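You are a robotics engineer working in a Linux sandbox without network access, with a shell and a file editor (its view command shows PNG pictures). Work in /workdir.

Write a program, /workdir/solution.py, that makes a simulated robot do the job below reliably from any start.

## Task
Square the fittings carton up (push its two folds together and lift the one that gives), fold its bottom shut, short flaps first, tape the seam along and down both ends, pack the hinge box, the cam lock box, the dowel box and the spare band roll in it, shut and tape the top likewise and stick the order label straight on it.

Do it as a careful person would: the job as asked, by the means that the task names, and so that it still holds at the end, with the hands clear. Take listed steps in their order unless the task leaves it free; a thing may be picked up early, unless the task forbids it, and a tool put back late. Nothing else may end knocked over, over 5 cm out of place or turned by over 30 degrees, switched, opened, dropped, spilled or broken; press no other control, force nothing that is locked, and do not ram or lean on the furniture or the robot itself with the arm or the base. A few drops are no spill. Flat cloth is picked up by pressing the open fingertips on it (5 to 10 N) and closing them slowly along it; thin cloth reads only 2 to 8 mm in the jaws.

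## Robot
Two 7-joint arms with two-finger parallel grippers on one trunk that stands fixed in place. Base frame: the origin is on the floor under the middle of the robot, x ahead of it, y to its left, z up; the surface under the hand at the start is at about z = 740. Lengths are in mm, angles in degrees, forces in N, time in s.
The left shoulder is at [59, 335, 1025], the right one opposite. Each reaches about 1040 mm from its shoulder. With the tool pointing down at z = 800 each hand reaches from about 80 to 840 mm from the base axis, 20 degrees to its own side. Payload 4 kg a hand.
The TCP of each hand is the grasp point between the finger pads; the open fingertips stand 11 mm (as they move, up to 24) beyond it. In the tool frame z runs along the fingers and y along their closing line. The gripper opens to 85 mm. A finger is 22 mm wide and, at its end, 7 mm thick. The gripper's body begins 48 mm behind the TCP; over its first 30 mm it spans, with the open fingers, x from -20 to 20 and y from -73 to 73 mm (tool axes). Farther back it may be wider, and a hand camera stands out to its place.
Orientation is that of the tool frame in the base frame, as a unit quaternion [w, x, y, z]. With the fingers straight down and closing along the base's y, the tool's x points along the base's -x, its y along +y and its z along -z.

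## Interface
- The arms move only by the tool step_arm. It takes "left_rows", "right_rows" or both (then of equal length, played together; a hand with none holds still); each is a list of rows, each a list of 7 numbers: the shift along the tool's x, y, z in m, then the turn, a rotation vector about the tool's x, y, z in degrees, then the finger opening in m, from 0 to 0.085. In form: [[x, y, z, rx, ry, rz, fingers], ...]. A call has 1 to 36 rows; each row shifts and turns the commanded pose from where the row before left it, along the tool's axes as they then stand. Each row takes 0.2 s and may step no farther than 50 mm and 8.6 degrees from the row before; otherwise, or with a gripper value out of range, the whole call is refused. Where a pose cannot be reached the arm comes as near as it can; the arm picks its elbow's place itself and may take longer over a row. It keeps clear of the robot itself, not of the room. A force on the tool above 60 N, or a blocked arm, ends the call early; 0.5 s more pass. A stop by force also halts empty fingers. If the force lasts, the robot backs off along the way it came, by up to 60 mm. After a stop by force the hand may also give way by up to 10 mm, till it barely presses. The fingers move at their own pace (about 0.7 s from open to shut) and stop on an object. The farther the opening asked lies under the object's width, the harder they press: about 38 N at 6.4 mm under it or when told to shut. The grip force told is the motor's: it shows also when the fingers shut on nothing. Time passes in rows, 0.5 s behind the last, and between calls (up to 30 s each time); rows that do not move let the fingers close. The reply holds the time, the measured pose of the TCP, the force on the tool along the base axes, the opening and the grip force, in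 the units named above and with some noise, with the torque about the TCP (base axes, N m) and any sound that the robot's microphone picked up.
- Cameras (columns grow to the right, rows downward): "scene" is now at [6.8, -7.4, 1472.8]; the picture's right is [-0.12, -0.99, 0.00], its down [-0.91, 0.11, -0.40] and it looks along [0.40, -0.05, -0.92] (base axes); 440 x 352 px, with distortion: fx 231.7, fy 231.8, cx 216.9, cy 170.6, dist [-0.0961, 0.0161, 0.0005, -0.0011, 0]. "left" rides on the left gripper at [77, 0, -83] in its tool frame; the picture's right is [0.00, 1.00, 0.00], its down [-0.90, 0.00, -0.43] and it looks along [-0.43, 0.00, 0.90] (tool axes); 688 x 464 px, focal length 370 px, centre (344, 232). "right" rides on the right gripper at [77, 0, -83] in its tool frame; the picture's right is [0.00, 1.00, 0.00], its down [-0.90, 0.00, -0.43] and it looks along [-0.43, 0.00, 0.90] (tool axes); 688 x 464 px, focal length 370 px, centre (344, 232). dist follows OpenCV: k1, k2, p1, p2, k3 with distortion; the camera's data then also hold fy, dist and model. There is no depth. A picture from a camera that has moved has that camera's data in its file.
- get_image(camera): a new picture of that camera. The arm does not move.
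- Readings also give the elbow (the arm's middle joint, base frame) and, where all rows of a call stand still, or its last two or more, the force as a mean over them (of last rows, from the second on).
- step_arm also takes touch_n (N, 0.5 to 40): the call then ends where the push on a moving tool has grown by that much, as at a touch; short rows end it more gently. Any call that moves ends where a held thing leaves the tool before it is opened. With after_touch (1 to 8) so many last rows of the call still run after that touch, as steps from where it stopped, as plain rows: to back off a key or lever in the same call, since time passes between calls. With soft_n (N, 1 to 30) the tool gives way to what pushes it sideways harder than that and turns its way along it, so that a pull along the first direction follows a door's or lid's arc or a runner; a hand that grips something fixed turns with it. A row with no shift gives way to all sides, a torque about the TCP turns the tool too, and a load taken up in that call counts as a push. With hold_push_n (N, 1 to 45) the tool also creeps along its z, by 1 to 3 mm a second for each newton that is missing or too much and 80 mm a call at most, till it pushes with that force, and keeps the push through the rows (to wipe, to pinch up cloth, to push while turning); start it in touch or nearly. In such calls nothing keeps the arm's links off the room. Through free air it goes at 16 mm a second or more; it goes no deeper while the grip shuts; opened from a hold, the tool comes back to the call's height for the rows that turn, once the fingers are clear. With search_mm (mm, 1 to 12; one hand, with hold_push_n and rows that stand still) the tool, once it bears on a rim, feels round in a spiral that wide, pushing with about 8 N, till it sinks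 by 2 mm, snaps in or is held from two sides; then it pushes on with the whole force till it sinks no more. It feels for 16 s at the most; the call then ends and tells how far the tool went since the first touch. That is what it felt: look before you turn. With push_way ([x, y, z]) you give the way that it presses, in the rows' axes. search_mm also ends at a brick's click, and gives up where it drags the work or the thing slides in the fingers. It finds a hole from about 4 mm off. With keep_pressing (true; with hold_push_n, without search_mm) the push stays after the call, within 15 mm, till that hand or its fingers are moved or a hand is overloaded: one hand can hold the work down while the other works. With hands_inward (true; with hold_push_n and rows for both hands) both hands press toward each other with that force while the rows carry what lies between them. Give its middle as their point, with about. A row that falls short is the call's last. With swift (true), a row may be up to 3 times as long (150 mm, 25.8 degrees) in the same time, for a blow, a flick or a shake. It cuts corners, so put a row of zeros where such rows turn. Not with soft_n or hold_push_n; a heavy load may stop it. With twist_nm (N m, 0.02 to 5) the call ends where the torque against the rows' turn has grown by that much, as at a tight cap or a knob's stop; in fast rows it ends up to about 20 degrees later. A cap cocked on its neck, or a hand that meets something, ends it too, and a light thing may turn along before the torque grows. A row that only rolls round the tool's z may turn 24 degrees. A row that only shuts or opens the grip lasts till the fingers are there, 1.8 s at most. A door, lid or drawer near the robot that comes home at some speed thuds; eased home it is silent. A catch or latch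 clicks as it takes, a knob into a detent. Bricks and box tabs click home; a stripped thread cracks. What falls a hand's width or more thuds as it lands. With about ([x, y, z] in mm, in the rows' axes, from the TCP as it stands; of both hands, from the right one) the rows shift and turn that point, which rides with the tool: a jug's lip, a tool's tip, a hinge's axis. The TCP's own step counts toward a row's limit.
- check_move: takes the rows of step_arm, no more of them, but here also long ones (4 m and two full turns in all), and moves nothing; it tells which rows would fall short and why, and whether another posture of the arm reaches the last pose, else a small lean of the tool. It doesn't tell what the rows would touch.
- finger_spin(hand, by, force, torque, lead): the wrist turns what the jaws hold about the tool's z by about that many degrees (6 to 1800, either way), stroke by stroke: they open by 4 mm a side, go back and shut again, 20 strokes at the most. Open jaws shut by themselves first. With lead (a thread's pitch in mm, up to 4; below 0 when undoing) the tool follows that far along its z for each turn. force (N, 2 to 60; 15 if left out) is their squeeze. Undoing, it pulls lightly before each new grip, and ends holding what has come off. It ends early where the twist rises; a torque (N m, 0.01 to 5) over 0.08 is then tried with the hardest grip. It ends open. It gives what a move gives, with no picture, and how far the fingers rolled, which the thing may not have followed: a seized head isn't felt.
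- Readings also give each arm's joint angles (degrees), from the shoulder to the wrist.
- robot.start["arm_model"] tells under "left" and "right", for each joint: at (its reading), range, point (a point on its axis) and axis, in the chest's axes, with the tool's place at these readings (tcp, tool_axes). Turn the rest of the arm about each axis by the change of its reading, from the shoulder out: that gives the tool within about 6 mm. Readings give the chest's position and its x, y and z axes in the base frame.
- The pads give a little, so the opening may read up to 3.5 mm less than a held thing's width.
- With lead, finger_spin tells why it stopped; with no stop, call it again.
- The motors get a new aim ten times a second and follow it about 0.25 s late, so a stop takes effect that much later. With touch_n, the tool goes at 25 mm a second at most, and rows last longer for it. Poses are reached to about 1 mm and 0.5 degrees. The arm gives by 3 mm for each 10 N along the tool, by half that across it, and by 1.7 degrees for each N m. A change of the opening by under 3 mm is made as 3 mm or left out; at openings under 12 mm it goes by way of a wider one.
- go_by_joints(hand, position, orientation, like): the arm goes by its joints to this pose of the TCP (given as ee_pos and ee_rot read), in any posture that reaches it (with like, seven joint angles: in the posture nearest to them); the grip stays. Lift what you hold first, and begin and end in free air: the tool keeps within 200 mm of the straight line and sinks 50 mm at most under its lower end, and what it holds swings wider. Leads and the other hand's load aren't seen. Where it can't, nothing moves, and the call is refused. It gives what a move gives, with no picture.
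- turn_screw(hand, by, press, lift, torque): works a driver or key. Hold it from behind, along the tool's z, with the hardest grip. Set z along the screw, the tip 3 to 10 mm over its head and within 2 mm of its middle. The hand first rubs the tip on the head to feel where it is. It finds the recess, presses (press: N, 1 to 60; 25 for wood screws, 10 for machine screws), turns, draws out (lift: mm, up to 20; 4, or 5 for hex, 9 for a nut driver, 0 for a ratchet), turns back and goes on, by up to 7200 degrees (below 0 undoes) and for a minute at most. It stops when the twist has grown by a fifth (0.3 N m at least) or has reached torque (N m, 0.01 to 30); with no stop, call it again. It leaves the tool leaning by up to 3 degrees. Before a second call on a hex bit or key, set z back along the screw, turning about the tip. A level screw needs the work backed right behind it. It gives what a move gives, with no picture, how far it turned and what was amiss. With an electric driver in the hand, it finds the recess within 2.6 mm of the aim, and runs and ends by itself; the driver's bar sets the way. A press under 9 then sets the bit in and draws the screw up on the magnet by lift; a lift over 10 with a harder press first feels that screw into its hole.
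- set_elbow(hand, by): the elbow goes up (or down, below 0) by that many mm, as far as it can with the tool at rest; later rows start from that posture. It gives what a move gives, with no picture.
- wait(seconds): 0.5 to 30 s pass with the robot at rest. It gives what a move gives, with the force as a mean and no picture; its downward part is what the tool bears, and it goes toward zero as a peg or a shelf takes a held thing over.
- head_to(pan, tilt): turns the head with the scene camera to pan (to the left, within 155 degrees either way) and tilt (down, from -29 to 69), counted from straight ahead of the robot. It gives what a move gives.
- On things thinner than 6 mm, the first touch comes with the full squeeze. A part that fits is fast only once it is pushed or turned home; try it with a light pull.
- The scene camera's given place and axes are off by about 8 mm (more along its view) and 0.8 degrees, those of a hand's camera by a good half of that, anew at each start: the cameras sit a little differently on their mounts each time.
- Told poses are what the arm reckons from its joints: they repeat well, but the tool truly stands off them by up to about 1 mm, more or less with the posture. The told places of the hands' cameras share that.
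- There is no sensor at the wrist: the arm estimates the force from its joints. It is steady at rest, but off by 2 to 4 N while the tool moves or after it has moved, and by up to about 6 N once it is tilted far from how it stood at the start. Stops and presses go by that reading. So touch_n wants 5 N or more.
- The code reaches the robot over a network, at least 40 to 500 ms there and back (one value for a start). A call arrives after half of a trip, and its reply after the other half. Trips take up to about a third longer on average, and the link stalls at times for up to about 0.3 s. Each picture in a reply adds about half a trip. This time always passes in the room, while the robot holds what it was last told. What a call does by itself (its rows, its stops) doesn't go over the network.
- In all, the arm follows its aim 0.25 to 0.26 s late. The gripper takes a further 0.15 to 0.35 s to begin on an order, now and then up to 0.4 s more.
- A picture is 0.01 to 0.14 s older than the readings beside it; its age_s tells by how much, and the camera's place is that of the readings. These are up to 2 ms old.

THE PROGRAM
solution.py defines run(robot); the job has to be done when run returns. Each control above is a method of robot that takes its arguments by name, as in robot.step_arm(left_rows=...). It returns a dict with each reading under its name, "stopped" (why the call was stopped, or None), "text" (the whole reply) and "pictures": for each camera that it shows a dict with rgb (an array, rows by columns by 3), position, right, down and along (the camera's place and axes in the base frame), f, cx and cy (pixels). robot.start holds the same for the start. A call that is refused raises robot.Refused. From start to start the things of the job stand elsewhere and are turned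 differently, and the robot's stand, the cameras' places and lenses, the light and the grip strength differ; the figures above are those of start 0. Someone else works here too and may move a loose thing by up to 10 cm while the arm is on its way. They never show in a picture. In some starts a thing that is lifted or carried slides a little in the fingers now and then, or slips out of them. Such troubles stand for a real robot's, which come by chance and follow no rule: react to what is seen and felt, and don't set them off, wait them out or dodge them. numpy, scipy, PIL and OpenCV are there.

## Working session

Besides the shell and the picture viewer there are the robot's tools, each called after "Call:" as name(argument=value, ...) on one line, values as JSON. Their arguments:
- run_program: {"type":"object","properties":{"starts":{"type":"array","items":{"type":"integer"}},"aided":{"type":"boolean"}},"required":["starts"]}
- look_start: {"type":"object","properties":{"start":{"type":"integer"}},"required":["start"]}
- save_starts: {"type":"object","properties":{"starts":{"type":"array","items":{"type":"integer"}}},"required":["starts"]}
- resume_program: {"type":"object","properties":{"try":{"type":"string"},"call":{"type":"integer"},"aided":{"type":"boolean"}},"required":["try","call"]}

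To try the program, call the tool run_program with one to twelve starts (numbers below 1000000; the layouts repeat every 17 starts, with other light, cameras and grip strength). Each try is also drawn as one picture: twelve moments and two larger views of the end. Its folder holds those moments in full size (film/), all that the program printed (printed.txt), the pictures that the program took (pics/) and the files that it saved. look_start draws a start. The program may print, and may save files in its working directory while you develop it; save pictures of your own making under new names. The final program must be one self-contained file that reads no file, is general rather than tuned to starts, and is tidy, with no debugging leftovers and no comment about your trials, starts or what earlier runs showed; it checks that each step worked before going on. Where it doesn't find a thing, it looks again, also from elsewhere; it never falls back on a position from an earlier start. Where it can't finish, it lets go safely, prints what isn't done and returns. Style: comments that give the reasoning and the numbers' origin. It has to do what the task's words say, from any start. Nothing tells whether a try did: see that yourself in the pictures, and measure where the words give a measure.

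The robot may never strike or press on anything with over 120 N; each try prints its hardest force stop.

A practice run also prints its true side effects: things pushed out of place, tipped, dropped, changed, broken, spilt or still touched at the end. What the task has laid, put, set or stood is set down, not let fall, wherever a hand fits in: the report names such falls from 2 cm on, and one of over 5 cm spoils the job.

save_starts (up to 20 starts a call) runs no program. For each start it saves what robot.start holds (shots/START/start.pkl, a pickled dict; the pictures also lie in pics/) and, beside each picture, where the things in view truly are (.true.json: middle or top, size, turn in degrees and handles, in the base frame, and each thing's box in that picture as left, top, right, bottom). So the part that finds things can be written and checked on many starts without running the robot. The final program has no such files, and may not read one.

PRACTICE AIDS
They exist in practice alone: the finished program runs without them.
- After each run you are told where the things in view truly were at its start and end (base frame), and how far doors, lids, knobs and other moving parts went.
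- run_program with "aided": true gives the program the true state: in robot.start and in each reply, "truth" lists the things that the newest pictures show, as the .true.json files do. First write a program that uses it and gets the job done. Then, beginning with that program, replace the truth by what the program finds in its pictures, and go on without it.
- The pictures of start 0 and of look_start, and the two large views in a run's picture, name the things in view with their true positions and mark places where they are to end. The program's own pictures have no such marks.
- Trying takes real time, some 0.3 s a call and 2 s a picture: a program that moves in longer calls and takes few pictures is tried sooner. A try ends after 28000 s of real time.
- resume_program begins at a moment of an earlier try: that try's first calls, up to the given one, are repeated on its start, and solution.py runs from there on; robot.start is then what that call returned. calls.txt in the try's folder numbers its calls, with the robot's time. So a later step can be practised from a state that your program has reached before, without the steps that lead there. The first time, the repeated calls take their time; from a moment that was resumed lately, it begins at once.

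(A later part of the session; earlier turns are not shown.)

```bash
cd /workdir; sed -n 421,830p src/skills.py
```

```text
    body.fly(right=body.arm[RIGHT].within_reach(handle_pose(home, 300)))
    body.move(right=handle_pose(home, 110))
    slide = gun_slide(eyes, np.zeros(3))
    body.move(right=despite(slide, handle_pose(home, 40)), rest=0)
    body.move(right=despite(slide, handle_pose(home)), mm=5, rest=2)
    del body.carrying[RIGHT]
    eyes.note(GUN, home, GUN_MODEL)
    eyes.stances[GUN] = [GUN_MODEL]
    body.grip(RIGHT, 50)
    body.move(right=[handle_pose(home, 60), body.arm[RIGHT].within_reach(handle_pose(home, 240))])


def tipping_poses(gun, side):
    """Shut fingertips that come down beside a gun on its roll, and push it over by the roll's top."""
    R = frame(leaning(side * gun.w, 15), gun.u * np.sign(gun.u[0]))
    return [by_tip(gun.at(0, side * w, z), R) for w, z in ((-65, 150), (-55, 85), (-30, 85), (20, 80), (20, 150))]


def tip_gun_over(body, eyes, side):
    def hover(gun):
        return {RIGHT: body.arm[RIGHT].within_reach(eye_pose(gun.at(z=380), gun.middle, X))}

    before = eyes.place[GUN]
    poses = tipping_poses(approach(body, eyes, GUN, hover, RIGHT).facing(before.yaw), side)
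    expect(eyes.model[GUN] is ON_ITS_ROLL, 'the tape gun does not lie as it seemed to')
    body.fly(right=[body.arm[RIGHT].within_reach(shifted(poses[0], 100 * Z)), *poses])
    body.move(right=poses[0])
    body.feel(right=poses[1:4])
    body.move(right=[poses[4], body.arm[RIGHT].within_reach(shifted(poses[4], 100 * Z))])


def turn_gun_over(body, eyes):
    """The right hand holds the gun by the wrong side. It lets it hang nose down for the left hand,
    which takes the handle from the other side and lays the gun on a free spot."""
    left, behind = body.arm[LEFT], -42      # the left fingers keep 20 mm from the right ones
    others = eyes.others()[::2]

    def pose(gun, height=0):
        return handle_pose(Place(*gun.at(behind), gun.yaw), height)

    def merit(gun):
        outline = gun.put(np.vstack([GUN_PARTS[0][:24:2], np.linspace((-115, 0, 0), (190, -30, 0), 12)]))
        gap = min(cdist(outline[:, :2], others[1:, :2]).min(), eyes.room(outline[:16]).min(), eyes.room(outline[16:]).min() + 30,
                  hand_gap((*pose(gun), 50), others), hand_gap((*handle_pose(gun), 50), others))
        return min(gap, 25) + min(left.room(pose(gun, 150)), body.arm[RIGHT].room(handle_pose(gun, 70)), 15) - abs(gun.yaw) / 10

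    spots = [Place(*spot, TABLE, yaw) for spot in eyes.spots(25, 20) for yaw in (-40, -20, 0)
             if -350 < spot[1] < eyes.place[CARTON].middle[1] - 100]
    spot = max(spots, key=merit)
    point = vec(550, spot.middle[1] + 20, TABLE + 340)
    # The fingertips of each hand reach 3 mm past the handle, whose middle is 7.5 beyond the TCP.
    given, taken = (point - 7.5 * Y, frame(Y, -Z)), (point + 7.5 * Y - behind * Z, frame(-Y, -Z), 55)
    body.fly(right=given)
    body.fly(left=[shifted(taken, 110 * Y), taken, left.within_reach(pose(spot, 260)), pose(spot)])
    body.feel(left=taken)
    body.grip(LEFT, 0)
    expect(19 < body.opening(LEFT) < 25, 'the left hand has missed the handle')
    body.hold(LEFT, body.carrying.pop(RIGHT))
    body.grip(RIGHT, 55)
    body.shift(right=-110 * Y, mm=15)
    park(body, eyes, RIGHT)
    body.fly(left=[left.within_reach(pose(spot, 260)), pose(spot)])
    body.move(left=pose(spot, 170))
    body.move(left=pose(spot), mm=8, rest=2)      # slowly: held this far back, its nose may hang
    del body.carrying[LEFT]
    eyes.note(GUN, spot, GUN_MODEL)
    body.grip(LEFT, 50)
    body.move(left=[pose(spot, 60), left.within_reach(pose(spot, 260))])
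    park(body, eyes, LEFT)


def tape_seam(body, eyes, box):
    """Up the far end, along the seam and down the near end, where a tilt brings the blade down.

    The tape takes from about 5 N on, and 1 N m pries a weak grip open: the gun leans so that the lever stays short.
    For the same reason the roller is lifted round the corners. Returns whether it all sounded right."""
    def way(*points):
        poses = [despite(slide, gun_pose(box, *point)) for point in points]
        return [shifted(pose, -pose[1] @ bent) for pose in poses]

    def roll(normal, wanted, *points):
        """Rolls through the points, and takes what the hand then is held off too little or too much, in mm,
        for the gun having given in the jaws. Returns that."""
        body.move(right=way(*points), mm=4, deg=2.5, rest=2)
        miss = np.clip(wanted - (body.lag(RIGHT) - free) @ normal, -3, 3)
        bent[:] += miss * normal @ body.aim[RIGHT][1]
        return miss

    def tape_end(side, u, lean, heights):
        """Presses on an end and rolls over it, again and harder until the tape is heard to unwind, once in 20 mm."""
        normal, (first, *others) = side * box.u, [(side * u, height, lean) for height in heights]
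        for harder in range(3):
            body.heard = ''
            for _ in range(4):
                if roll(normal, 4 + harder, first) < 1:
                    break
            body.move(right=way(*others), mm=4, rest=2)
            if body.heard.count('rip') - body.heard.count('snap') >= 3:
                return True
        return False

    slide, bent = np.zeros(3), np.zeros(3)
    body.fly(right=way(*TAPE_WAY))
    slide = gun_slide(eyes, np.full(3, 99))
    expect(abs(slide[2]) < 13 and abs(slide[0]) < 15, 'the tape gun has slid in the fingers')
    body.move(right=way((150, 40, 0), (145, -30, 0)), mm=15, rest=3)
    free = body.lag(RIGHT)
    ends = tape_end(1, 117, FAR_LEAN, (-30, DOWN, -5))
    roll(Z, 5, (119, 8, 0), (117, 16, 0), (105, 15, 0), (98, 8, 0))
    roll(Z, 5, (40, 8, 0))
    # The tape now holds the flaps: the left hand makes way and pins the carton from the side.
    aside = beside_pose(box)
    body.shift(left=50 * Z)
    body.shift(left=100 * box.w)
    body.fly(left=shifted(aside, 45 * Z + 15 * box.w))
    body.move(left=shifted(aside, 20 * Z))
    body.move(left=aside, mm=6)
    roll(Z, 5, (0, 8, 10), (-40, 8, 27))
    body.move(right=way((-80, 8, 44), (-106, 7, 52)), mm=4, deg=2.5, rest=1)
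    bent[:] = 0
    body.move(right=way((-112, 18, 60), (-128, 13, 70), (-133, 0, 78), (-131, -11, LEAN)), mm=8, deg=4, rest=0)
    ends &= tape_end(-1, 121, LEAN, (-11, -28, DOWN))
    body.move(right=way((-123, DOWN, 55)), mm=8, deg=4, rest=0)
    for u, lean in ((-123, 40), (-124, 35), (-124, 30), (-122, 26)):
        body.heard = ''
        body.move(right=way((u, DOWN, lean)), mm=4, deg=2, rest=2)
        if cut := body.heard.rstrip().endswith('snap'):
            break
    body.move(right=way((-145, DOWN, 30)), mm=6)
    body.move(right=way((-150, 60, 20)))
    body.shift(left=40 * Z, mm=15)
    body.move(left=body.arm[LEFT].within_reach(shifted(aside, 110 * Z + 50 * box.w)))
    return ends and cut


def bare_seam(body, eyes):
    """The shares of the seam and of the near end's tape that show bare card, which is paler than tape."""
    def hover(box):
        box = box.facing(0)
        return {LEFT: body.arm[LEFT].within_reach(eye_pose(box.at(-210, 20, 270), box.at(-90, 0, 40), box.w))}

    box = approach(body, eyes, CARTON, hover, LEFT, SCENE).facing(0)
    view = eyes.view(LEFT)

    def depth(points):
        r, g, b = np.moveaxis(view.read(view.rgb, view.project(box.put(np.array(points)))), -1, 0)
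        return np.median((r - b) / (r + g + b + .05), axis=-1)

    card = np.median(depth([[(u, w, HALF_HEIGHT) for w in (-60, -45, 45, 60)] for u in range(-100, 101, 10)]))
    top = depth([[(u, w, HALF_HEIGHT) for w in (-12, -8, 8, 12)] for u in range(-105, 106, 5)])
    end = depth([[(-HALF_LENGTH, w, HALF_HEIGHT - down) for w in (-12, -6, 6, 12)] for down in range(6, 39, 4)])
    return np.mean(top < 1.35 * card), np.mean(end < 1.35 * card)


# ---------------------------------------------------------------- the goods

# Where each goes: along the carton, and in the first or second row.
SLOTS = dict(zip(GOODS, ((-47, 0), (55, 0), (-50, 1), (50, 1))))


def good_size(eyes, name):
    return np.ptp(eyes.model[name].solids()[0], axis=0)


def grip_height(size):
    """Low enough for a full hold, with the fingertips still clear of the flat carton."""
    return np.clip(size[2], 28, 36)


def pick_poses(body, eyes, name, good, obstacles):
    """The grip on a good that keeps off the obstacles and that the left arm reaches best, tilted no more than it must.

    Returns its gap to the obstacles, the grip, and a pose over it."""
    size = good_size(eyes, name)
    arm, point = body.arm[LEFT], good.but(z=TABLE + grip_height(size)).middle
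    away = unit((point - arm.shoulder) * vec(1, 1, 0))
    options = []
    for way in (good.u, -good.u) if size[0] > size[1] + 1 else [heading(a) for a in range(-120, 121, 30)]:
        tilted = [frame(leaning(away, tilt), way) for tilt in range(0, 31, 3)]
        R = next((R for R in tilted if arm.room((point + 55 * Z, R)) > 3), tilted[-1])
        above = arm.within_reach((point + 200 * Z, R, 85))
        strain = body.route(LEFT, above)[0]
        for spare in (26, 14):
            opening = min(85, size[1] + spare)
            gap = min(hand_gap((point + up * Z, R, opening), obstacles) for up in (0, 30, 60, 100))
            options.append((strain - 5 * min(gap, 8) - spare / 2, gap, (point, R, opening), above))
    return min(options, key=lambda option: option[0])[1:]


def take_good(body, eyes, name):
    def hover(good):
        _, grip, above = pick_poses(body, eyes, name, good, eyes.others(name))
        return {LEFT: [above, grip]}

    def close(good):
        return {LEFT: shifted(pick_poses(body, eyes, name, good, eyes.others(name))[1], 55 * Z)}

    approach(body, eyes, name, hover, LEFT, close=close)
    grip = shifted(body.aim[LEFT], -55 * Z)
    body.feel(left=grip)
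    expect(body.lag(LEFT)[2] < 5, f'the fingers came down on the {name}')
    body.grip(LEFT, good_size(eyes, name)[1] - 4)
    body.wait(.5)
    expect(body.now['left_grip_force'] > 5, f'the {name} is not in the fingers')
    body.hold(LEFT, name)
    body.move(left=[shifted(grip[:2], 55 * Z), body.arm[LEFT].within_reach(shifted(grip[:2], carrying_height(eyes) * Z))], mm=25)


def carrying_height(eyes):
    """Just over the other goods, or over the open flaps."""
    return 85 if eyes.model[CARTON] is FLAT else 220


def set_aside(body, eyes, zone):
    """Sets the good that the left hand holds down on a free spot outside the zone."""
    name, arm, R = body.carrying[LEFT], body.arm[LEFT], frame(-Z, X)
    size = good_size(eyes, name)
    spots = eyes.spots(20, size[0] / 2 + 25)
    with_fingers = np.mgrid[-1:1:7j, -1:1:7j].reshape(2, -1).T * (size[:2] / 2 + (0, 25))
    others = eyes.others(name)[::3]
    others = np.vstack([np.c_[others[:, :2], np.full(len(others), 10)], zone])

    def merit(spot):
        gap, room = clearance(others, spot + with_fingers), arm.room((vec(*spot, TABLE + 100), R))
        return min(gap, 20) + min(room, 40) / 2 - abs(spot[1] - 350) / 50

    spot = max(spots[spots[:, 1] > eyes.place[CARTON].middle[1] + 150], key=merit)
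    point = vec(*spot, TABLE + grip_height(size))
    body.fly(left=[arm.within_reach((point + carrying_height(eyes) * Z, R)), (point, R)])
    body.move(left=(point + 70 * Z, R))
    body.feel(left=(point + 35 * Z, R))
    body.move(left=(point, R), mm=5, rest=2)
    del body.carrying[LEFT]
    body.grip(LEFT, min(85, size[1] + 16))
    body.move(left=[(point + 60 * Z, R), arm.within_reach((point + 200 * Z, R))])
    eyes.note(name, Place(*point, 0))


def pack_pose(box, u, w, lean, height):
    """The hand fits between the flaps only with its fingers closing across the carton and its camera toward
    the middle. It is then 136 wide in 150, so it has to lean by a degree for each mm that it goes aside."""
    return box.at(u, w, FLOOR + height - box.middle[2]), frame(leaning(box.w, lean), -np.sign(u) * box.u)


def watch_pose(body, box):
    """The right hand's camera looks into the carton from the right."""
    return body.arm[RIGHT].within_reach(eye_pose(box.middle + (-60, -270, 300), box.middle, -Y))


def put_good(body, eyes):
    """Sets the good down in its slot. The hand can't get near a long wall,
    so the first row is then pushed up to it with shut fingers."""
    name = body.carrying[LEFT]
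    size, (u, row) = good_size(eyes, name), SLOTS[name]
    w, lean = (-19, -15) if row else (13, 10)
    low = grip_height(size) * cos(lean) + size[1] / 2 * abs(sin(lean))

    def hover(box):
        box = box.facing(-90)
        return {LEFT: [body.arm[LEFT].within_reach(pack_pose(box, u, 0, 0, 240)), pack_pose(box, u, 13, 10, 35),
                       pack_pose(box, u, -24, -17, 35)]}

    def pose(w, lean, height):
        return pack_pose(box, u, w, lean, height)

    box = approach(body, eyes, CARTON, hover, RIGHT, SCENE).facing(-90)
    body.move(left=pose(0, 0, 225))
    try:
        body.feel(left=pose(0, 0, max(98, low + 60)))
        # A good that has slipped in may lie in the slot: this one then goes on top of it.
        blocked = body.move(left=pose(w, lean, low + 38), mm=5, deg=3, touch=12)
        for height in (26, 14, 4, 0):
            if not blocked:
                body.move(left=pose(w, lean, low + height), mm=5, rest=2)
                blocked = height > 4 and body.lag(LEFT)[2] > 8
        del body.carrying[LEFT], eyes.place[name]
        body.grip(LEFT, size[1] + 6)
        body.move(left=pose(w, lean, 72 + 30 * blocked), mm=8)
        if not row and not blocked:
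            body.move(left=[(*pose(0, 0, 72), 0), pose(-25, -17, 68)], mm=8, deg=5)
            if not body.move(left=pose(-25, -17, 35), mm=5, touch=12):
                body.move(left=[pose(HALF_WIDTH - 3 - size[1] - 13, 8, 35), pose(0, 0, 40)], mm=5, deg=4)
    finally:
        if body.pose(LEFT)[0][2] < FLOOR + 90:
            body.move(left=pose(0, 0, 90), mm=15, rest=0)
        body.move(left=pose(0, 0, 230), mm=20)


# ---------------------------------------------------------------- the label

def label_pose(label, way, tilt, opening=0, back=0):
    """Fingertips over and under the label's near left corner, pointing off its length by way."""
    ahead = heading(label.yaw + way)
    R = frame(leaning(ahead, 90 - tilt), np.cross(ahead, Z))
    return by_tip(label.at(-28, 15) - back * R[:, 2], R, opening)


def take_label(body, eyes):
    """The right arm is too near to lay its hand level there, so the left one reaches across.

    Returns the way that the fingers point on the label."""
    obstacles = eyes.others(LABEL)

    def best_grip(label):
        def merit(grip):
            poses = [label_pose(label, *grip, 26, back) for back in (0, 45)]
            gap = min(min(hand_gap(pose, obstacles) for pose in poses), 6)
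            return min(body.arm[LEFT].room(*poses), 25) + 3 * gap - abs(grip[0] + 70) / 5 - grip[1] / 2
        return max(((way, tilt) for way in range(-90, -45, 4) for tilt in (8, 12, 16, 20, 24, 28)), key=merit)

    def hover(label):
        grip = best_grip(label)
        before = label_pose(label, *grip, 26, 45)
        return {LEFT: [body.arm[LEFT].within_reach(shifted(before, 130 * Z)), before, label_pose(label, *grip)],
                RIGHT: body.arm[RIGHT].within_reach(eye_pose(label.middle + (20, -30, 400), label.middle, X))}

    def close(label):
        return {LEFT: shifted(label_pose(label, *best_grip(label), 26, 45), 35 * Z)}

    label = approach(body, eyes, LABEL, hover, RIGHT, close=close)
    way, tilt = best_grip(label)
    body.feel(left=[label_pose(label, way, tilt, 26, 45), label_pose(label, way, tilt, 26)])
    body.grip(LEFT, 0)
    body.hold(LEFT, LABEL)
    body.shift(left=-20 * label.u + 25 * Z, mm=3)
    body.shift(left=-40 * label.u + 120 * Z, mm=20)
    return way


def label_place(box):
    """As the leaflet shows it: in the middle of one long flap, along the seam."""
    box = box.facing(0)
    return Place(*box.at(0, 40, HALF_HEIGHT), box.yaw)


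def label_spot(body, box, way):
    """The carton's place, yawed as little as lets the left hand lie level beside it."""
    def merit(goal):
        pose = label_pose(label_place(goal), way, 10)
        return min(body.arm[LEFT].room(pose, shifted(pose, 110 * Z - 100 * pose[1][:, 2])), 25) - abs(goal.yaw - box.yaw) / 2
    return max([box] + [box.but(yaw=yaw) for yaw in (-25, -35, -45, -55)], key=merit)


def dab_poses(body, label, points):
    """Shut right fingertips at points (u, w, gap) over the label, leaning away from the shoulder as far as the reach needs."""
    arm = body.arm[RIGHT]
    away = unit((label.middle - arm.shoulder) * vec(1, 1, 0) + 300 * label.w)
    lean = next((a for a in range(20, 45, 4) if arm.room(by_tip(label.at(32, 20, 20), frame(leaning(away, a), label.u))) > 25), 45)
    return [by_tip(label.at(u, w, gap + 6 * sin(lean - 20)), frame(leaning(away, lean), label.u)) for u, w, gap in points]


def stick_label(body, eyes, way):
    """The right hand sticks the free side down, and the left one slides out."""
    def held(box, height):
        return shifted(label_pose(label_place(box), way, 10), height * Z)

    def hover(box):
        box = box.facing(0)
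        return {LEFT: [held(box, 110), held(box, 9)],
                RIGHT: body.arm[RIGHT].within_reach(eye_pose(box.at(30, -110, 360), box.at(0, 30, 50), box.u))}

    box = approach(body, eyes, CARTON, hover, RIGHT, SCENE)
    place = label_place(box)
    body.move(left=held(box, 45), mm=15, rest=3)
    p, R, _ = label_pose(place, way, 0)
    slide = eyes.slide(LEFT, LABEL_MODEL.colour, [(s - p) @ R for s in LABEL_MODEL.at(place)], (6, 4, 6), RIGHT)
    if slide is None:
        raise Slipped(f'the {body.carrying.pop(LEFT)} is not in the fingers')
    low = despite(slide, held(box, 9))
    body.move(left=[shifted(low, 30 * Z), low], mm=4, rest=2)
    high, near, down = dab_poses(body, place, [(15, -15, gap) for gap in (110, 20, -5)])
    body.fly(right=[body.arm[RIGHT].within_reach(high), down])
    body.move(right=near, mm=20)
    body.move(right=down, mm=5, rest=2)
    del body.carrying[LEFT]
    body.move(left=(*shifted(low, 7 * Z)[:2], 16), rest=3)
    body.shift(left=-45 * low[1][:, 2], mm=3)
    body.shift(left=-60 * low[1][:, 2] + 120 * Z)
    body.move(right=[near, body.arm[RIGHT].within_reach(high)], mm=15)


def find_label(body, eyes):
    """The label's place on the carton; None if it is not there."""
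    def hover(box):
        return {RIGHT: body.arm[RIGHT].within_reach(eye_pose(box.at(z=380), box.middle, X))}

    place = label_place(approach(body, eyes, CARTON, hover, RIGHT, SCENE))
    view = eyes.view(RIGHT)
    found, _, share, _ = fit(LABEL_MODEL, place, [view], [view.hidden], reaches=(25, 14, 8, 4, 3))
    return found if share > SEEN else None


def press_label(body, label):
    """Dabs it on all over, with some 10 N."""
    spots = [(u, w) for w in (-20, 0, 20) for u in (32, 11, -11, -32)]
    high, *dabs = dab_poses(body, label, [(0, 0, 110)] + [(u, w, gap) for u, w in spots for gap in (14, -5, -5, 14)])
    high = body.arm[RIGHT].within_reach(high)
    body.fly(right=[high, *dabs[1::16]])
    body.move(right=dabs[0], mm=20, rest=0)
    body.move(right=dabs, mm=10)
    body.move(right=high)
```

```bash
cd /workdir; cat src/job.py
```

```text
# ---------------------------------------------------------------- where to work

TURNING = 160   # the carton needs this radius to swing or flip: 146 to its farthest corner


def clearance(discs, points):
    """The least gap between discs on the table (x, y, radius) and points."""
    return (cdist(points[:, :2], discs[:, :2]) - discs[:, 2]).min()


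def discs(places, radius):
    return np.array([(*place.middle[:2], radius) for place in places])


def work_spots(body, eyes):
    """Where to stand the carton: across for flips and packing, and more or less lengthwise for taping,
    whose way uses up most of the right arm's reach."""
    right, left = body.arm[RIGHT], body.arm[LEFT]
    fixed, goods = eyes.points(GUN, LABEL), [eyes.points(name) for name in GOODS]

    def space(x, y, front, back):
        """Goods can be moved, so they only count a little."""
        disc = vec(x, y, TURNING)[None]
        gap = min(x - eyes.front - front, eyes.to_leaflet(vec(x, y)) - back, clearance(disc, fixed))
        return 3 * min(gap, 15) - 6 * sum(clearance(disc, points) < 0 for points in goods) - abs(y - 40) / 10

    def taping(x, y, yaw):
        boxes = [Place(x, y, z, yaw) for z in (ON_FLAPS, ON_BOTTOM)]
        p, R = gun_pose(boxes[0], -117, -9, LEAN)
        off_left_arm = norm((p - 115 * R[:, 0] - left.shoulder)[:2]) - 90       # the end of the gun's handle
        return min(min(right.room(gun_pose(b, 150, DOWN, 0), gun_pose(b, 118, 15, 0), gun_pose(b, -117, -9, LEAN),
                                  gun_pose(b, -145, DOWN, 30)), left.room(beside_pose(b)), off_left_arm) for b in boxes)

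    def strain(x, y, yaw):
        ways = [[gun_pose(Place(x, y, z, yaw), *point) for point in TAPE_WAY] for z in (ON_FLAPS, ON_BOTTOM)]
        return max(min((right.strain(q, way) for q in right.postures(way[0])), default=100) for way in ways)

    def turning(x, y):
        low = Place(x, y, ON_BOTTOM, -90)
        return min(Carry(body, low.but(z=ON_SIDE), low, True, True).margin,
                   left.room(pack_pose(low, 55, 0, 0, 200), pack_pose(low, 55, -25, -17, 68)) + 20)

    grid = [(x, y) for x in eyes.front + np.arange(100, 300, 12) for y in range(-80, 221, 20)]
    # The gun's roll stands out 205 behind the middle at the height of the leaflet's foot.
    spaces = sorted(((space(x, y, 125, 205), x, y) for x, y in grid), reverse=True)
    expect(spaces[0][0] > -120, 'there is no room to work')
    spots = sorted(((room + min(taping(x, y, yaw), 60) - abs(yaw + 10) / 2, x, y, yaw)
                    for room, x, y in spaces[:110] for yaw in range(-25, 6, 5)), reverse=True)
    _, x, y, yaw = max(spots[:30:2], key=lambda spot: spot[0] - strain(*spot[1:]))
    spaces = sorted(((space(*spot, 95, TURNING) - norm(vec(x, y) - spot) / 10, *spot) for spot in grid), reverse=True)
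    across = max(spaces[:70:2], key=lambda s: s[0] + turning(*s[1:]))[1:]
    return Place(*across, ON_FLAPS, -90), Place(x, y, ON_FLAPS, yaw)


def swept(start, goal):
    """Points on the flat carton's outline as it is first shifted and then turned from start to goal."""
    corners = sheet((-FOLD, FOLD), (-124.5, 124.5), (0, 0))
    outline = np.linspace(corners, corners[[1, 3, 0, 2]], 13)[:12].reshape(-1, 3)
    between = goal.but(yaw=start.yaw)
    places = [start.toward(between, f) for f in np.linspace(0, 1, 5)] + [between.toward(goal, f) for f in np.linspace(0, 1, 6)]
    return np.array([place.put(outline) for place in places])


def squaring_zone(flat, goal, across):
    """Where no goods may be while the flat carton is dragged to goal, squared up and flipped."""
    zone = [discs([Place(*goal.at(-FOLD - 20, ALONG), 0)], 42), discs([squared(goal), across], TURNING),
            discs([Place(*place.at(-165, -40), 0) for place in (squared(goal), across)], 60)]     # the left hand in flips
    if goal is not flat:
        points = swept(flat, goal)[1:].reshape(-1, 3)
        zone.append(np.c_[points[:, :2], np.full(len(points), 8)])
    return np.vstack(zone)


def squaring_place(body, eyes, across):
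    """Where to square the carton up: as it lies, or dragged to where fingers fit at its folds and it is in good reach."""
    flat = eyes.place[CARTON]
    fixed, goods = eyes.points(GUN, LABEL), [eyes.points(name)[::3] for name in GOODS]
    fixed_discs = np.c_[fixed[::2, :2], np.zeros(len(fixed[::2]))]

    def gaps(outline):
        return min(clearance(fixed_discs, outline), eyes.to_leaflet(outline).min())

    def merit(goal):
        left, right = fold_poses(goal)
        lying = squared(goal)
        needs = [hand_gap(right, fixed) - 6, clearance(discs([lying], TURNING), fixed),
                 eyes.to_leaflet(lying.middle) - TURNING, min(goal.at(u, -48)[0] for u in (-FOLD, FOLD)) - eyes.front - 20,
                 body.arm[LEFT].room(shifted(left, 65 * Z)) - 5, body.arm[RIGHT].room(shifted(right, 65 * Z)) - 5]
        return (5 * sum(min(need, 0) for need in needs) - norm((lying.middle - across.middle)[:2]) / 4
                - max(0, abs(goal.yaw + 90) - 12) * 4 - (goal is not flat) * (20 + norm(goal.middle - flat.middle) / 10))

    def on_the_way(goal):
        outlines, zone = swept(flat, goal), squaring_zone(flat, goal, across)
        scrape = min(0, gaps(outlines.reshape(-1, 3)) - min(gaps(outlines[0]) - 1, 8))
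        return 10 * scrape - 15 * sum(clearance(zone, points) < 0 for points in goods)

    goals = [Place(*flat.middle + (dx, dy, 0), yaw) for dx in range(-150, 76, 15) for dy in range(-120, 136, 15)
             for yaw in {np.clip(flat.yaw, -100, -80), -90}]
    return max([flat] + sorted(goals, key=merit)[-120:], key=lambda goal: merit(goal) + on_the_way(goal))


# ---------------------------------------------------------------- the job

class Job:
    """The form that the carton is in tells which step comes next."""

    def __init__(self, robot):
        self.body = Body(robot)
        self.eyes = Eyes(self.body)
        self.surveyed = self.labelled = False
        self.across = self.spot = self.gun_home = self.label_way = None
        self.tape_good, self.checked, self.retaped, self.maybe_inside, self.flaws = False, [], [], [], []
        self.steps = [
            ('square the carton up', self.square), ('stand it bottom up', self.flip),
            ('fold the short bottom flaps', self.short_flaps), ('fold the long bottom flaps', self.long_flaps),
            ('tape the bottom', self.tape), ('turn it over', self.turn_over), ('stand it upright', self.flip),
            ('pack it and fold the short top flaps', self.pack), ('fold the long top flaps', self.long_flaps),
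            ('tape the top', self.tape), ('stick the label on', self.label)]

    def stage(self):
        return FORMS.index(self.eyes.model[CARTON])

    def reached(self, place=None):
        """Notes the next form; the next look checks it."""
        self.eyes.note(CARTON, place or self.eyes.place[CARTON], FORMS[self.stage() + 1])

    def loose_goods(self):
        return [name for name in GOODS if name in self.eyes.place]

    def work_zone(self):
        return discs([self.across, self.spot], TURNING)

    def clear(self, zone):
        """Sets aside the goods that lie in the zone, or that could not be picked up past the open carton."""
        body, eyes = self.body, self.eyes
        corners = FORMS[7].at(self.across.but(z=ON_BOTTOM))
        carton = np.vstack([np.linspace(s[i], s[j], 12) for s in corners for i in range(len(s)) for j in range(i)])
        in_the_way = [name for name in self.loose_goods() if clearance(zone, eyes.points(name)) < 0
                      or self.stage() <= 7 and pick_poses(body, eyes, name, eyes.place[name], carton)[0] < 8]
        for name in sorted(in_the_way, key=lambda n: -pick_poses(body, eyes, n, eyes.place[n], eyes.others(n))[0]):
            park(body, eyes, RIGHT)
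            take_good(body, eyes, name)
            set_aside(body, eyes, np.vstack([zone, discs([self.across], TURNING + 35)]))

    def square(self):
        body, eyes = self.body, self.eyes
        if not self.surveyed:
            survey(body, eyes)
            missing = find(body, eyes, GUN, LABEL, *GOODS)
            expect(not missing, 'not in sight: ' + ', '.join(missing))
            expect(look_over(body, eyes, GUN), f'the {GUN} is not as expected')
            self.surveyed = True
        self.across, self.spot = work_spots(body, eyes)
        flat = eyes.place[CARTON]
        goal = squaring_place(body, eyes, self.across)
        self.clear(np.vstack([squaring_zone(flat, goal, self.across), self.work_zone()]))
        if goal is not flat:
            drag(body, eyes, goal)
        square_up(body, eyes)
        self.reached(squared(eyes.place[CARTON]))

    def flip(self):
        body, eyes, start = self.body, self.eyes, self.eyes.place[CARTON]
        # If it has tumbled so that its taped end is the near one, the flip stands it bottom up again.
        form = FORMS[5] if self.stage() == 6 and abs(wrap(start.yaw + 90)) > 90 else FORMS[self.stage() + 1]
        end = self.across.but(z=form.height)
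        if Carry(body, start, end, True, True).margin < 15:
            swing(body, eyes, self.across)
        carry(body, eyes, end, flip=True)
        eyes.note(CARTON, end, form)

    def short_flaps(self):
        swing(self.body, self.eyes, self.across)
        fold_short_flaps(self.body, self.eyes)
        self.reached()

    def long_flaps(self):
        swing(self.body, self.eyes, self.spot)
        fold_long_flaps(self.body, self.eyes)
        self.reached()

    def tape(self, again=False):
        body, eyes = self.body, self.eyes
        swing(body, eyes, self.spot)
        box = hold_shut(body, eyes)
        self.gun_home = self.gun_home or eyes.place[GUN]
        take_gun(body, eyes)
        self.tape_good = tape_seam(body, eyes, box)
        if not again:
            self.reached()
        lay_gun(body, eyes, self.gun_home)

    def check_tape(self):
        """Tapes the seam again, twice at most, if it did not sound right or shows bare card."""
        form = self.stage()
        while form not in self.checked:
            top, end = bare_seam(self.body, self.eyes)
            good = self.tape_good and top < .05 and end < .2
            if good or self.retaped.count(form) == 2:
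                self.checked.append(form)
                self.flaws += ['the tape does not cover the whole seam'] * (not good)
            else:
                self.retaped.append(form)
                self.tape(again=True)

    def turn_over(self):
        self.check_tape()
        swing(self.body, self.eyes, self.across)
        self.flip()

    def make_way(self, gap):
        """Slides the carton off a thing that has landed beside it; gap tells the fingers' room from given obstacles."""
        body, eyes, box = self.body, self.eyes, self.eyes.place[CARTON]
        walls, others = eyes.points(CARTON)[1:], eyes.others(CARTON)[::3]

        def merit(shift):
            return min(gap(walls + shift), 10) + min(cdist((walls + shift)[::4], others).min(), 20) - norm(shift) / 30

        shifts = [far * heading(way) for far in (50, 90, 130) for way in range(0, 360, 30)]
        shifts = [s for s in shifts if eyes.room(box.middle + s) > 85
                  and Carry(body, box, Place(*box.middle + s, box.yaw), abs(wrap(box.yaw, 180)) > 47, False).margin > 0]
        expect(shifts, 'there is no room to move the carton')
        swing(body, eyes, Place(*box.middle + max(shifts, key=merit), box.yaw))

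    def make_room(self, name):
        """A good that slipped may have landed too near another or the carton for the fingers."""
        body, eyes = self.body, self.eyes

        def gap(obstacles):
            return pick_poses(body, eyes, name, eyes.place[name], obstacles)[0]

        if gap(eyes.others(name)) > 0:
            return
        neighbour = max([CARTON, *self.loose_goods()], key=lambda other: gap(eyes.others(name, other)) - 99 * (other == name))
        if neighbour == CARTON:
            self.make_way(gap)
            neighbour = name
        take_good(body, eyes, neighbour)
        set_aside(body, eyes, discs([self.across], TURNING + 35))
        swing(body, eyes, self.across)

    def fetch_gun(self):
        """Brings a gun that has fallen back to its place, plate down."""
        body, eyes = self.body, self.eyes
        for _ in range(5):
            if len(eyes.stances[GUN]) == 1:
                return
            expect(GUN in eyes.place and look_over(body, eyes, GUN) or not find(body, eyes, GUN), 'the tape gun is not in sight')
            gun, stance = eyes.place[GUN], eyes.model[GUN]
            others = eyes.others(GUN)
            # Tipped over, it needs room to fall.
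            side = max((1, -1), key=lambda side: min(norm(gun.at(0, 80 * side, 30) - point) for point in others))
            poses = tipping_poses(gun, side) if stance is ON_ITS_ROLL else [(*handle_pose(gun, up), 50) for up in (0, 40, 80)]

            def gap(obstacles):
                return min(hand_gap(pose, obstacles) for pose in poses)

            if gap(eyes.points(CARTON)) < 3:
                self.make_way(gap)
                park(body, eyes, LEFT)
            elif stance is ON_ITS_ROLL:
                tip_gun_over(body, eyes, side)
            else:
                take_gun(body, eyes)
                turn_gun_over(body, eyes) if stance is UPSIDE_DOWN else lay_gun(body, eyes, self.gun_home)
        expect(len(eyes.stances[GUN]) == 1, 'the tape gun is not back in its place')

    def pack(self):
        body, eyes = self.body, self.eyes
        swing(body, eyes, self.across)
        for name in self.loose_goods():
            self.make_room(name)
            body.fly(right=watch_pose(body, eyes.place[CARTON]))
            take_good(body, eyes, name)
            try:
                put_good(body, eyes)
            except Slipped:
                box = eyes.place[CARTON]
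                off = body.pose(LEFT)[0] - box.middle
                self.maybe_inside += [name] * bool(abs(off @ box.u) < HALF_LENGTH + 60 and abs(off @ box.w) < HALF_WIDTH + 60)
                raise
        self.short_flaps()

    def label(self):
        body, eyes = self.body, self.eyes
        if LEFT not in body.carrying and (self.label_way is None or not find_label(body, eyes)):
            self.check_tape()
            swing(body, eyes, label_spot(body, eyes.place[CARTON].facing(0), -70))
            self.label_way = take_label(body, eyes)
        if LEFT in body.carrying:
            stick_label(body, eyes, self.label_way)
            park(body, eyes, LEFT)
        label = find_label(body, eyes)
        expect(label, 'the label is not on the carton')
        press_label(body, label)
        self.labelled = True
        self.flaws += ['the label is not straight'] * bool(abs(wrap(label.yaw - eyes.place[CARTON].yaw, 180)) > 8)

    def let_go(self):
        """Backs both hands off whatever they touch, lays down the gun or a good, and parks."""
        body, eyes = self.body, self.eyes
        body.aim = {h: (*body.pose(h), body.aim[h][2] if h in body.carrying else body.opening(h)) for h in HANDS}
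        for h in sorted(HANDS, key=lambda h: -body.aim[h][0][2]):
            if h not in body.carrying and body.opening(h) < 30 and body.now[h + '_grip_force'] > 8:
                body.grip(h, body.opening(h) + 12)
            p, R, _ = body.aim[h]
            back = p - 35 * R[:, 2] * (h not in body.carrying)
            up = max(0, 1060 + 120 * (body.carrying.get(h) == GUN) - p[2])
            with suppress(FellShort):
                body.move(mm=20, **{h: [(back, R), body.arm[h].within_reach((back + up * Z, R))]})
        park(body, eyes, LEFT)
        if RIGHT in body.carrying and eyes.model[GUN] is GUN_MODEL:
            lay_gun(body, eyes, self.gun_home)
        elif GUN in body.carrying.values():
            turn_gun_over(body, eyes)
        park(body, eyes, RIGHT)
        if body.carrying.get(LEFT) in GOODS:
            set_aside(body, eyes, self.work_zone())

    def take_stock(self):
        """Finds out how things stand: the last step may have failed, or done its work all the same."""
        body, eyes, stage = self.body, self.eyes, self.stage()
        if not self.surveyed:
            return
        # Each step begins with a look, so it either has not begun or started from the right form.
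        begun = eyes.confirmed.get(CARTON) is FORMS[stage]
        packing = stage == 7 and self.loose_goods()
        eyes.stances[CARTON] = FORMS[stage:stage + 2 - bool(packing)] if begun else FORMS[stage - 1:stage + 1]
        missing = find(body, eyes, CARTON, GUN, *self.loose_goods(), *[LABEL] * (self.label_way is None))
        expect(CARTON not in missing, 'the carton is in none of the forms that it should have')
        for name in set(missing) & set(GOODS):
            del eyes.place[name]
            self.flaws += [f'the {name} was dropped and not found again'] * (name not in self.maybe_inside)
        self.fetch_gun()

    def run(self):
        failures = dict.fromkeys(range(len(FORMS)), 0)
        sound = True
        while not self.labelled:
            stage = self.stage()
            try:
                if not sound:
                    self.let_go()
                    self.take_stock()
                    sound, stage = True, self.stage()
                self.steps[stage][1]()
            except Trouble as trouble:
                print(f'Trying to {self.steps[stage][0]}: {trouble}.')
                sound = False
                failures[stage] += 1
                if failures[stage] > 5:
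                    break
        try:
            self.let_go()
        except Trouble as trouble:
            print(f'Clearing the hands: {trouble}.')
        undone = [] if self.labelled else [name for name, _ in self.steps[self.stage():]]
        print('Not done: ' + '; '.join(undone + self.flaws) + '.' if undone or self.flaws else 'The carton is packed, taped and labelled.')


def run(robot):
    Job(robot).run()
```

```bash
cd /workdir; cat src/dbg.py; cat fake.py
```

```text
# ---------------------------------------------------------------- debug layer
import sys, time, traceback, pickle
LOG = open('log.txt', 'w')
def log(*a):
    print(*[np.round(x, 1) if isinstance(x, (np.ndarray, float)) else x for x in a], file=LOG, flush=True)
TRUTH = {}
def ts(b):
    t = b.now.get('truth', [])
    if isinstance(t, dict): t = t['things']
    t = {x['name'].replace('fittings carton ', '').replace('fittings ', ''): x for x in t}
    TRUTH.clear(); TRUTH.update(t); c = t.get('carton')
    if not t: return ''
    o = '%d,%d,%d y%d t%d ' % (*c['centre'], c['yaw'], c['tilt']) if c else ''
    g = lambda n: '%d' % t[n]['now'] if n in t else '.'
    o += 'W ' + ' '.join(g(w + ' wall') for w in ('left', 'right', 'back'))
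    for e in ('bottom', 'top'):
        o += ' ' + e[0].upper() + ' ' + ' '.join(g('%s %s flap' % (w, e)) for w in ('left', 'right', 'front', 'back'))
    return o
_call = Body.call
NCALL = [0]
F = lambda v: '[' + ' '.join('%.0f' % x for x in v) + ']'
def _where(depth=2):
    fr = sys._getframe(depth)
    while fr.f_code.co_name in ('move', 'shift', 'grip', 'fly', 'wait', '<lambda>', 'feel', 'approach', 'views_from', 'view', 'look', '<listcomp>', 'press', 'park'): fr = fr.f_back
    return '%s:%d' % (fr.f_code.co_name, fr.f_lineno)
def _dbg_call(self, name, **kw):
    try:
        r = _call(self, name, **kw)
    except Refusal as e:
        log('REFUSED', _where(), str(e)[:300]); raise
    except Slipped as e:
        NCALL[0] += 1; log(NCALL[0], _where(), 'SLIPPED', self.now['stopped']); raise
    NCALL[0] += 1
    t = ts(self)
    if name != 'get_image':
        hs = [h for h in HANDS if h + '_rows' in kw or kw.get('hand') == h]
        log(NCALL[0], _where(), 'J' * (name == 'go_by_joints'), *['%s%s e%s F%s g%.0f/%.0f' % (h[0], F(self.pose(h)[0]), F(self.lag(h)), F(self.force(h)), self.opening(h), self.now[h + '_grip_force']) for h in hs],
            '|', t, *re.findall('heard:(.*)', r['text']), 'STOP ' + r['stopped'][:130] if r['stopped'] else '', '#', 't%d' % self.now['time_s'], *[F(self.joints(h)) for h in hs])
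    return r
Body.call = _dbg_call
def _true_place(name):
    t = TRUTH.get({GUN: 'red tape gun'}.get(name, name))
    if not t: return None
    p = Place(*t['centre'], t['yaw'])
    if name == GUN: return Place(*p.at(-39, -18.4), p.yaw)
    if name == LABEL: return p.but(yaw=p.yaw + 90)
    if name == CARTON: return Place(*TRUTH['inside']['top'], p.yaw) if 'inside' in TRUTH else None
    return p
def _overlay(tag, views, solids):
    ims = []
    for v in views:
        im = np.ascontiguousarray(np.clip(v.rgb * 140, 0, 255).astype(np.uint8)[..., ::-1])
        im[v.hidden > 0] = im[v.hidden > 0] * .8
        for s in solids:
            if v.local(s)[:, 2].min() > 5:
                cv2.polylines(im, [cv2.convexHull(np.int32(v.project(s) * 8))], True, (0, 255, 0), 1, cv2.LINE_AA, 3)
        ims.append(cv2.resize(im, (im.shape[1] * 464 // im.shape[0], 464)))
    cv2.imwrite('o%03d_%s.jpg' % (NCALL[0], tag), np.hstack(ims), [cv2.IMWRITE_JPEG_QUALITY, 80])
_see, _match, SHARES = Eyes.see, Eyes.match, []
def _dbg_match(self, *a):
    r = _match(self, *a); SHARES.append(r[0]); return r
def _dbg_see(self, name, views):
    SHARES.clear(); t0 = time.process_time(); last = self.place.get(name)
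    ok = _see(self, name, views)
    p, t = self.place.get(name), _true_place(name)
    log('  see', name[:6], ok, '+'.join(v.name[0] for v in views), 'sh', F(100 * vec(*SHARES))[:40], *(['%s y%.1f' % (F(p.middle), p.yaw), 'form %d' % FORMS.index(self.model[name]) if name == CARTON else '', F(self.values[name]) if self.values[name] is not None and len(self.values[name]) else ''] if p else []),
        'moved %s %.0f' % (F((p.middle - last.middle)[:2]), wrap(p.yaw - last.yaw, 180)) if last else '',
        'err %s %.1f' % (F((p.middle - t.middle)[:2]), wrap(p.yaw - t.yaw, 180)) if p and t else '', 'cpu %.1f' % (time.process_time() - t0))
    if name == CARTON or not ok or len(views) < 3:
        _overlay(name[:3] + ('' if ok else '_NO'), views, self.solids(name) if p else [])
    return ok
Eyes.see, Eyes.match = _dbg_see, _dbg_match
_fit = fit
def fit(model, place, views, hidden, *a, **k):
    r = _fit(model, place, views, hidden, *a, **k)
    who = sys._getframe(1).f_code.co_name
    if who in ('<listcomp>', 'slide', 'label_skew', 'calibrate'):
        log('  fit', who, F(r[0].middle), r[0].yaw, r[1], r[2] * 100, r[3]); _overlay('fit', views, model.at(r[0], r[1]))
    return r
def _wrap(name):
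    f = globals()[name]
    def g(*a, **k):
        r = f(*a, **k)
        log('  ->', name, *[(F(x.middle) + ' y%.0f' % x.yaw) if isinstance(x, Place) else x for x in (r if isinstance(r, tuple) else [r])]); return r
    globals()[name] = g
for _n in ('tape_seam', 'bare_seam', 'label_skew', 'work_spots', 'squaring_place', 'gun_slide', 'label_spot'): _wrap(_n)
_print = print
def _stage_print(*a, **k):
    _print(*a, **k)
    if 'file' not in k: _print('!!', *a, file=LOG, flush=True)
print = _stage_print
_gs = gun_slide
def gun_slide(eyes):
    r = _gs(eyes); eyes.body.call('get_image', camera=SCENE) if TRUTH else 0; t = TRUTH.get('red tape gun')
    if t and t.get('handles'):
        p, R = eyes.body.pose(RIGHT); c, h = (vec(*t['centre']) - p) @ R, (vec(*t['handles'][0]) - p) @ R
        log('  true gun: dx %.1f' % (c[0] - 39), 'z at centre %.1f' % (c[2] - 8), 'turn %.1f' % -math.degrees((c[2] - h[2]) / 93))
    return r
def _flat(x):
    if isinstance(x, Place): return ('P', *x.middle.tolist(), float(x.yaw))
    if isinstance(x, np.ndarray): return ('A', x.tolist())
    if isinstance(x, dict): return {k: _flat(v) for k, v in x.items()}
    if isinstance(x, (list, tuple)): return type(x)(_flat(v) for v in x)
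    return x.item() if isinstance(x, np.generic) else x
def _unflat(x):
    if isinstance(x, tuple) and x and x[0] == 'P': return Place(*x[1:])
    if isinstance(x, tuple) and x and x[0] == 'A': return np.array(x[1])
    if isinstance(x, dict): return {k: _unflat(v) for k, v in x.items()}
    if isinstance(x, (list, tuple)): return type(x)(_unflat(v) for v in x)
    return x
def dump(job):
    e, b = job.eyes, job.body
    ids = {n: (FORMS.index(m) if n == CARTON else e.stances[n].index(m)) for n, m in e.model.items()}
    open('state%d.txt' % NCALL[0], 'w').write(repr(_flat(dict(job={k: v for k, v in vars(job).items() if k not in ('body', 'eyes', 'steps')}, ids=ids,
                     eyes={k: v for k, v in vars(e).items() if k not in ('body', 'stances', 'model', 'confirmed')},
                     aim=b.aim, carrying=b.carrying, wall=b.arm[RIGHT].wall, call=NCALL[0]))))
STATE = None
def restore(job):
    s, e, b = _unflat(STATE), job.eyes, job.body
    vars(job).update(s['job']); vars(e).update(s['eyes']); NCALL[0] = s['call']
    for n, k in s['ids'].items(): e.model[n] = FORMS[k] if n == CARTON else e.stances[n][k]
    e.stances[CARTON] = [e.model[CARTON]]; e.confirmed = dict(e.model)
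    b.carrying, b.arm[RIGHT].wall = s['carrying'], s['wall']
    b.aim = {h: (*b.pose(h), s['aim'][h][2]) for h in HANDS}
def run(robot):
    job = Job(robot)
    if STATE: restore(job)
    def logged(name, f):
        def g():
            log('==', job.stage(), name, 'call', NCALL[0]); dump(job); f()
        return g
    job.steps = [(n, logged(n, f)) for n, f in job.steps]
    try:
        job.run()
    except Exception:
        log(traceback.format_exc()); raise
    finally:
        log('table', job.eyes.front, job.eyes.right, job.eyes.left, job.eyes.leaflet, {k: np.round(v, 1).tolist() for k, v in job.eyes.error.items()})
import os,sys,json,pickle,time; os.environ['OMP_NUM_THREADS']='1'; os.environ['OPENBLAS_NUM_THREADS']='1'
SRC=[(f,open('/workdir/src/%s.py'%f).read()) for f in ('core','eyes','skills','job')]
for f,t in SRC: exec(compile(t,f,'exec'))
TAB=json.load(open('/workdir/tables.json'))
_expect=expect
def expect(good,what):
    if not good and any(k in what for k in ('room','sight')): print('   EXPECT',what)
def world(s):
    th={}
    for c in ['scene','right','left']:
        for t in json.load(open(f'/workdir/shots/{s}/pics/000_{c}.true.json'))['things']: th[t['name']]=t
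    if s in (4,9): th['red tape gun']={'centre':{4:[711,-133,769],9:[663,-151,769]}[s],'yaw':{4:-5,9:-9}[s]}
    P=lambda n:Place(*th[n]['centre'],th[n]['yaw'])
    c=P('fittings carton'); g=P('red tape gun'); l=P('order label')
    return {CARTON:Place(*c.at(75),c.yaw),GUN:Place(*g.at(-39,-18.4),g.yaw),LABEL:l.but(yaw=l.yaw+90),**{n:P(n) for n in GOODS}}
def spheres(p,R,g,P,held):
    t=tip_length(g); s=[(x,y*(g/2+3.5),t-4,4) for x in(-7,7) for y in(-1,1)]
    s+=[(x,y*(32+g*.55),-22,7) for x in(-8,8) for y in(-1,1)]+[(x,y*(48+g*.18),-70,10) for x in(-10,10) for y in(-1,1)]
    s+=[(0,0,-115,38),(0,0,-150,42),(0,0,-200,44),(0,0,-255,44),(0,0,-308,48),(80,0,-98,17),(-41,0,-100,14),(68,25,-150,20),(68,-25,-150,20)]
    if held==GUN: s+=[(80+30*cos(a),-27+30*sin(a),6,24) for a in range(0,360,60)]+[(183,32,8,13),(165,5,8,10),(-100,0,8,12),(-50,0,8,12)]
    s=np.array(s); c=p+s[:,:3]@R.T
    fa=np.array([P[5]+(P[3]-P[5])*f for f in(.25,.5,.75,1)])
    return np.vstack([c,fa]),np.r_[s[:,3],[48]*4]
class Fake:
    class Refused(Exception): pass
    def __init__(s,n):
        s.start=pickle.load(open(f'/workdir/shots/{n}/start.pkl','rb'))
        s.A={h:Arm(s.start['arm_model'][h],vec(*s.start['chest position'])) for h in HANDS}
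        s.q={h:vec(*s.start[h+'_joint angles']) for h in HANDS}; s.g={h:85 for h in HANDS}
        s.c={h:s.A[h].forward(s.q[h])[:2] for h in HANDS}; s.bad={}; s.first={}; s.t=0; s.nj=0; s.n=0
        s.start.update(s.rep())
    def where(s):
        fr=sys._getframe(2); chain=[]
        while fr and fr.f_code.co_name!='run': chain.append((fr.f_code.co_name,fr.f_lineno)); fr=fr.f_back
        return chain
    def note(s,k,v,chain):
        c=[x for x in chain if x[0] not in('call','move','shift','grip','fly','feel','step_arm','approach','views_from')][0]
        k=s.first.setdefault((s.job.stage(),c[0],k[:7]),'%d.%s:%d %s'%(s.job.stage(),c[0][:9],c[1],k))
        if abs(v)>abs(s.bad.get(k,0)): s.bad[k]=int(v)
    def rep(s):
        o={'stopped':None,'text':'heard: rip rip rip rip snap'}; s.n+=1
        for h in HANDS:
            p,R=s.c[h]; x,y,z,w=Rotation.from_matrix(R).as_quat()
            o.update({h+'_ee_pos':p,h+'_ee_rot':[w,x,y,z],h+'_joint angles':s.q[h],h+'_opening':s.g[h],h+'_grip_force':20*(s.g[h]<60 and h in s.job.body.carrying) if hasattr(s,'job') else 0})
        return o
    def wait(s,seconds): s.t+=seconds; return s.rep()
    def head_to(s,**k): return s.rep()
    def go_by_joints(s,hand,position,orientation,like): s.q[hand]=vec(*like); s.t+=2; s.nj+=1; return s.rep()
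    def step_arm(s,touch_n=None,**kw):
        chain=s.where(); names=[c[0] for c in chain]; e=s.job.eyes; held=s.job.body.carrying
        flying='fly' in names or 'feel' in names and 'put_good' not in names and 'drag' not in names and 'fold_long_flaps' not in names
        n=len(next(iter(kw.values()))); s.t+=.2*n+.8
        ob={k:e.points(k) for k in e.place if k not in held.values() and (k!=CARTON or flying)}
        ob['leaf']=np.vstack([np.linspace(a,b,25) for a,b in zip(*[np.linspace(vec(x,y,TABLE),vec(x+95,y,TABLE+265),15) for x,y in e.leaflet])])
        if 'take_gun' in names or 'lay_gun' in names: ob.pop(GUN,None)
        for k in range(n):
            for h in HANDS:
                if h+'_rows' not in kw: continue
                r=np.array(kw[h+'_rows'][k]); p,R=s.c[h]
                assert norm(r[:3])<=.05 and norm(r[3:6])<=8.6
                s.c[h]=(p+R@r[:3]*1000,R@matrix(np.radians(r[3:6]))); s.g[h]=r[6]*1000
            if k%2 and k<n-1: continue
            S={}
            for h in HANDS:
                if h+'_rows' in kw:
                    s.q[h],er=s.A[h].follow(s.q[h],s.c[h])
                    if er>8: s.note(h[0]+' miss q'+''.join(str(i+1) for i in np.where(abs(s.q[h]-s.A[h].middle)>s.A[h].limit-s.A[h].middle-1)[0]),er,chain)
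                p,R,P,_=s.A[h].forward(s.q[h]); S[h]=c,r=spheres(p,R,s.g[h],P,held.get(h))
                if h+'_rows' not in kw: continue
                if (c[:,2]-r).min()<TABLE-3 and held.get(h)!=GUN: s.note(h[0]+' table',(c[:,2]-r).min()-TABLE,chain)
                if (c[:,1]-r).min()<e.right-145+10: s.note(h[0]+' wall',(c[:,1]-r).min()-e.right+145,chain)
                for n_,pts in ob.items():
                    if n_ in GOODS and ('take_good' in names) and norm(e.place[n_].middle[:2]-p[:2])<20 or n_==LABEL and 'take_label' in names and h==LEFT: continue
                    D=(cdist(c,pts)-r[:,None]).min(1); d=D.min()
                    if d<(6 if n_==CARTON else 2): s.note(h[0]+' '+n_[:5]+'#%d'%D.argmin(),d-.99 if d<0 else d+1,chain)
            d=(cdist(S[LEFT][0],S[RIGHT][0])-S[LEFT][1][:,None]-S[RIGHT][1]).min()
            if d<8: s.note('hands',d-.99 if d<0 else d+1,chain)
        if os.environ.get('V') and str(s.job.stage()) in os.environ['V'].split(','):
            for h in os.environ.get('H','left').split():
                if h+'_rows' in kw: sys.stdout.write('%s %s %s room %d sw %d\n'%([x for x in chain if x[0] not in('call','move','step_arm')][:3],np.int32(s.c[h][0]),np.int32(s.q[h]),s.A[h].room(s.c[h]),s.A[h].swivel(s.q[h]))); sys.stdout.flush()
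        return s.rep()
def one(n):
    W=world(n); f=Fake(n); t0=time.process_time(); out=[]
    def table(e,v): e.front,e.right,e.left,e.leaflet=TAB[n]; e.body.arm[RIGHT].wall=e.right-145
    def see(e,name,views):
        if name not in e.place: e.note(name,W[name])
        return True
    Eyes.view=lambda e,c:None; Eyes.find_table=table; Eyes.see=see; Eyes.calibrate=lambda e,v:True; Eyes.slide=lambda *a:np.zeros(3)
    g=globals(); g['bare_seam']=lambda b,e:(b.fly(left=b.arm[LEFT].within_reach(eye_pose(e.place[CARTON].facing(0).at(-210,20,270),e.place[CARTON].facing(0).at(-90,0,40),e.place[CARTON].facing(0).w))),(0,0))[1]; g['label_skew']=lambda *a:0; g['print']=lambda *a:out.append(' '.join(a)) if 'packed' not in a[0] else 0
    Body.lag=lambda b,h:np.zeros(3)
    for k in ('drag','set_aside'):
        def w(b,e,x,k=k,fn=g.setdefault('_'+k,g[k])):
            if k=='drag': out.append('D(%d,%d,%d)'%(*(x.middle-e.place[CARTON].middle)[:2],x.yaw-e.place[CARTON].yaw)); fn(b,e,x)
            else: nm=b.carrying[LEFT]; fn(b,e,x); out.append('%s(%d,%d)'%(nm[:3],*e.place[nm].middle[:2]))
        g[k]=w
    f.job=j=Job(f); j.run()
    return '%d a(%d,%d) s(%d,%d|%d) %s t%d j%d n%d cpu%d :: '%(n,*j.across.middle[:2],*j.spot.middle[:2],j.spot.yaw,' '.join(out),f.t,f.nj,f.n,time.process_time()-t0)+'; '.join('%s %d'%kv for kv in f.bad.items())
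# the fake has no contact, so pressing on is left out
SRC_SK=dict(SRC)['skills'].replace('miss = np.clip(wanted','miss = 0 * np.clip(wanted'); exec(compile(SRC_SK,'skills','exec'))
if __name__=='__main__':
    from multiprocessing import Pool
    for r in Pool(2).imap(one,[int(a) for a in sys.argv[1:]] or range(17)): print(r[:int(os.environ.get('W',700))],flush=True)
```

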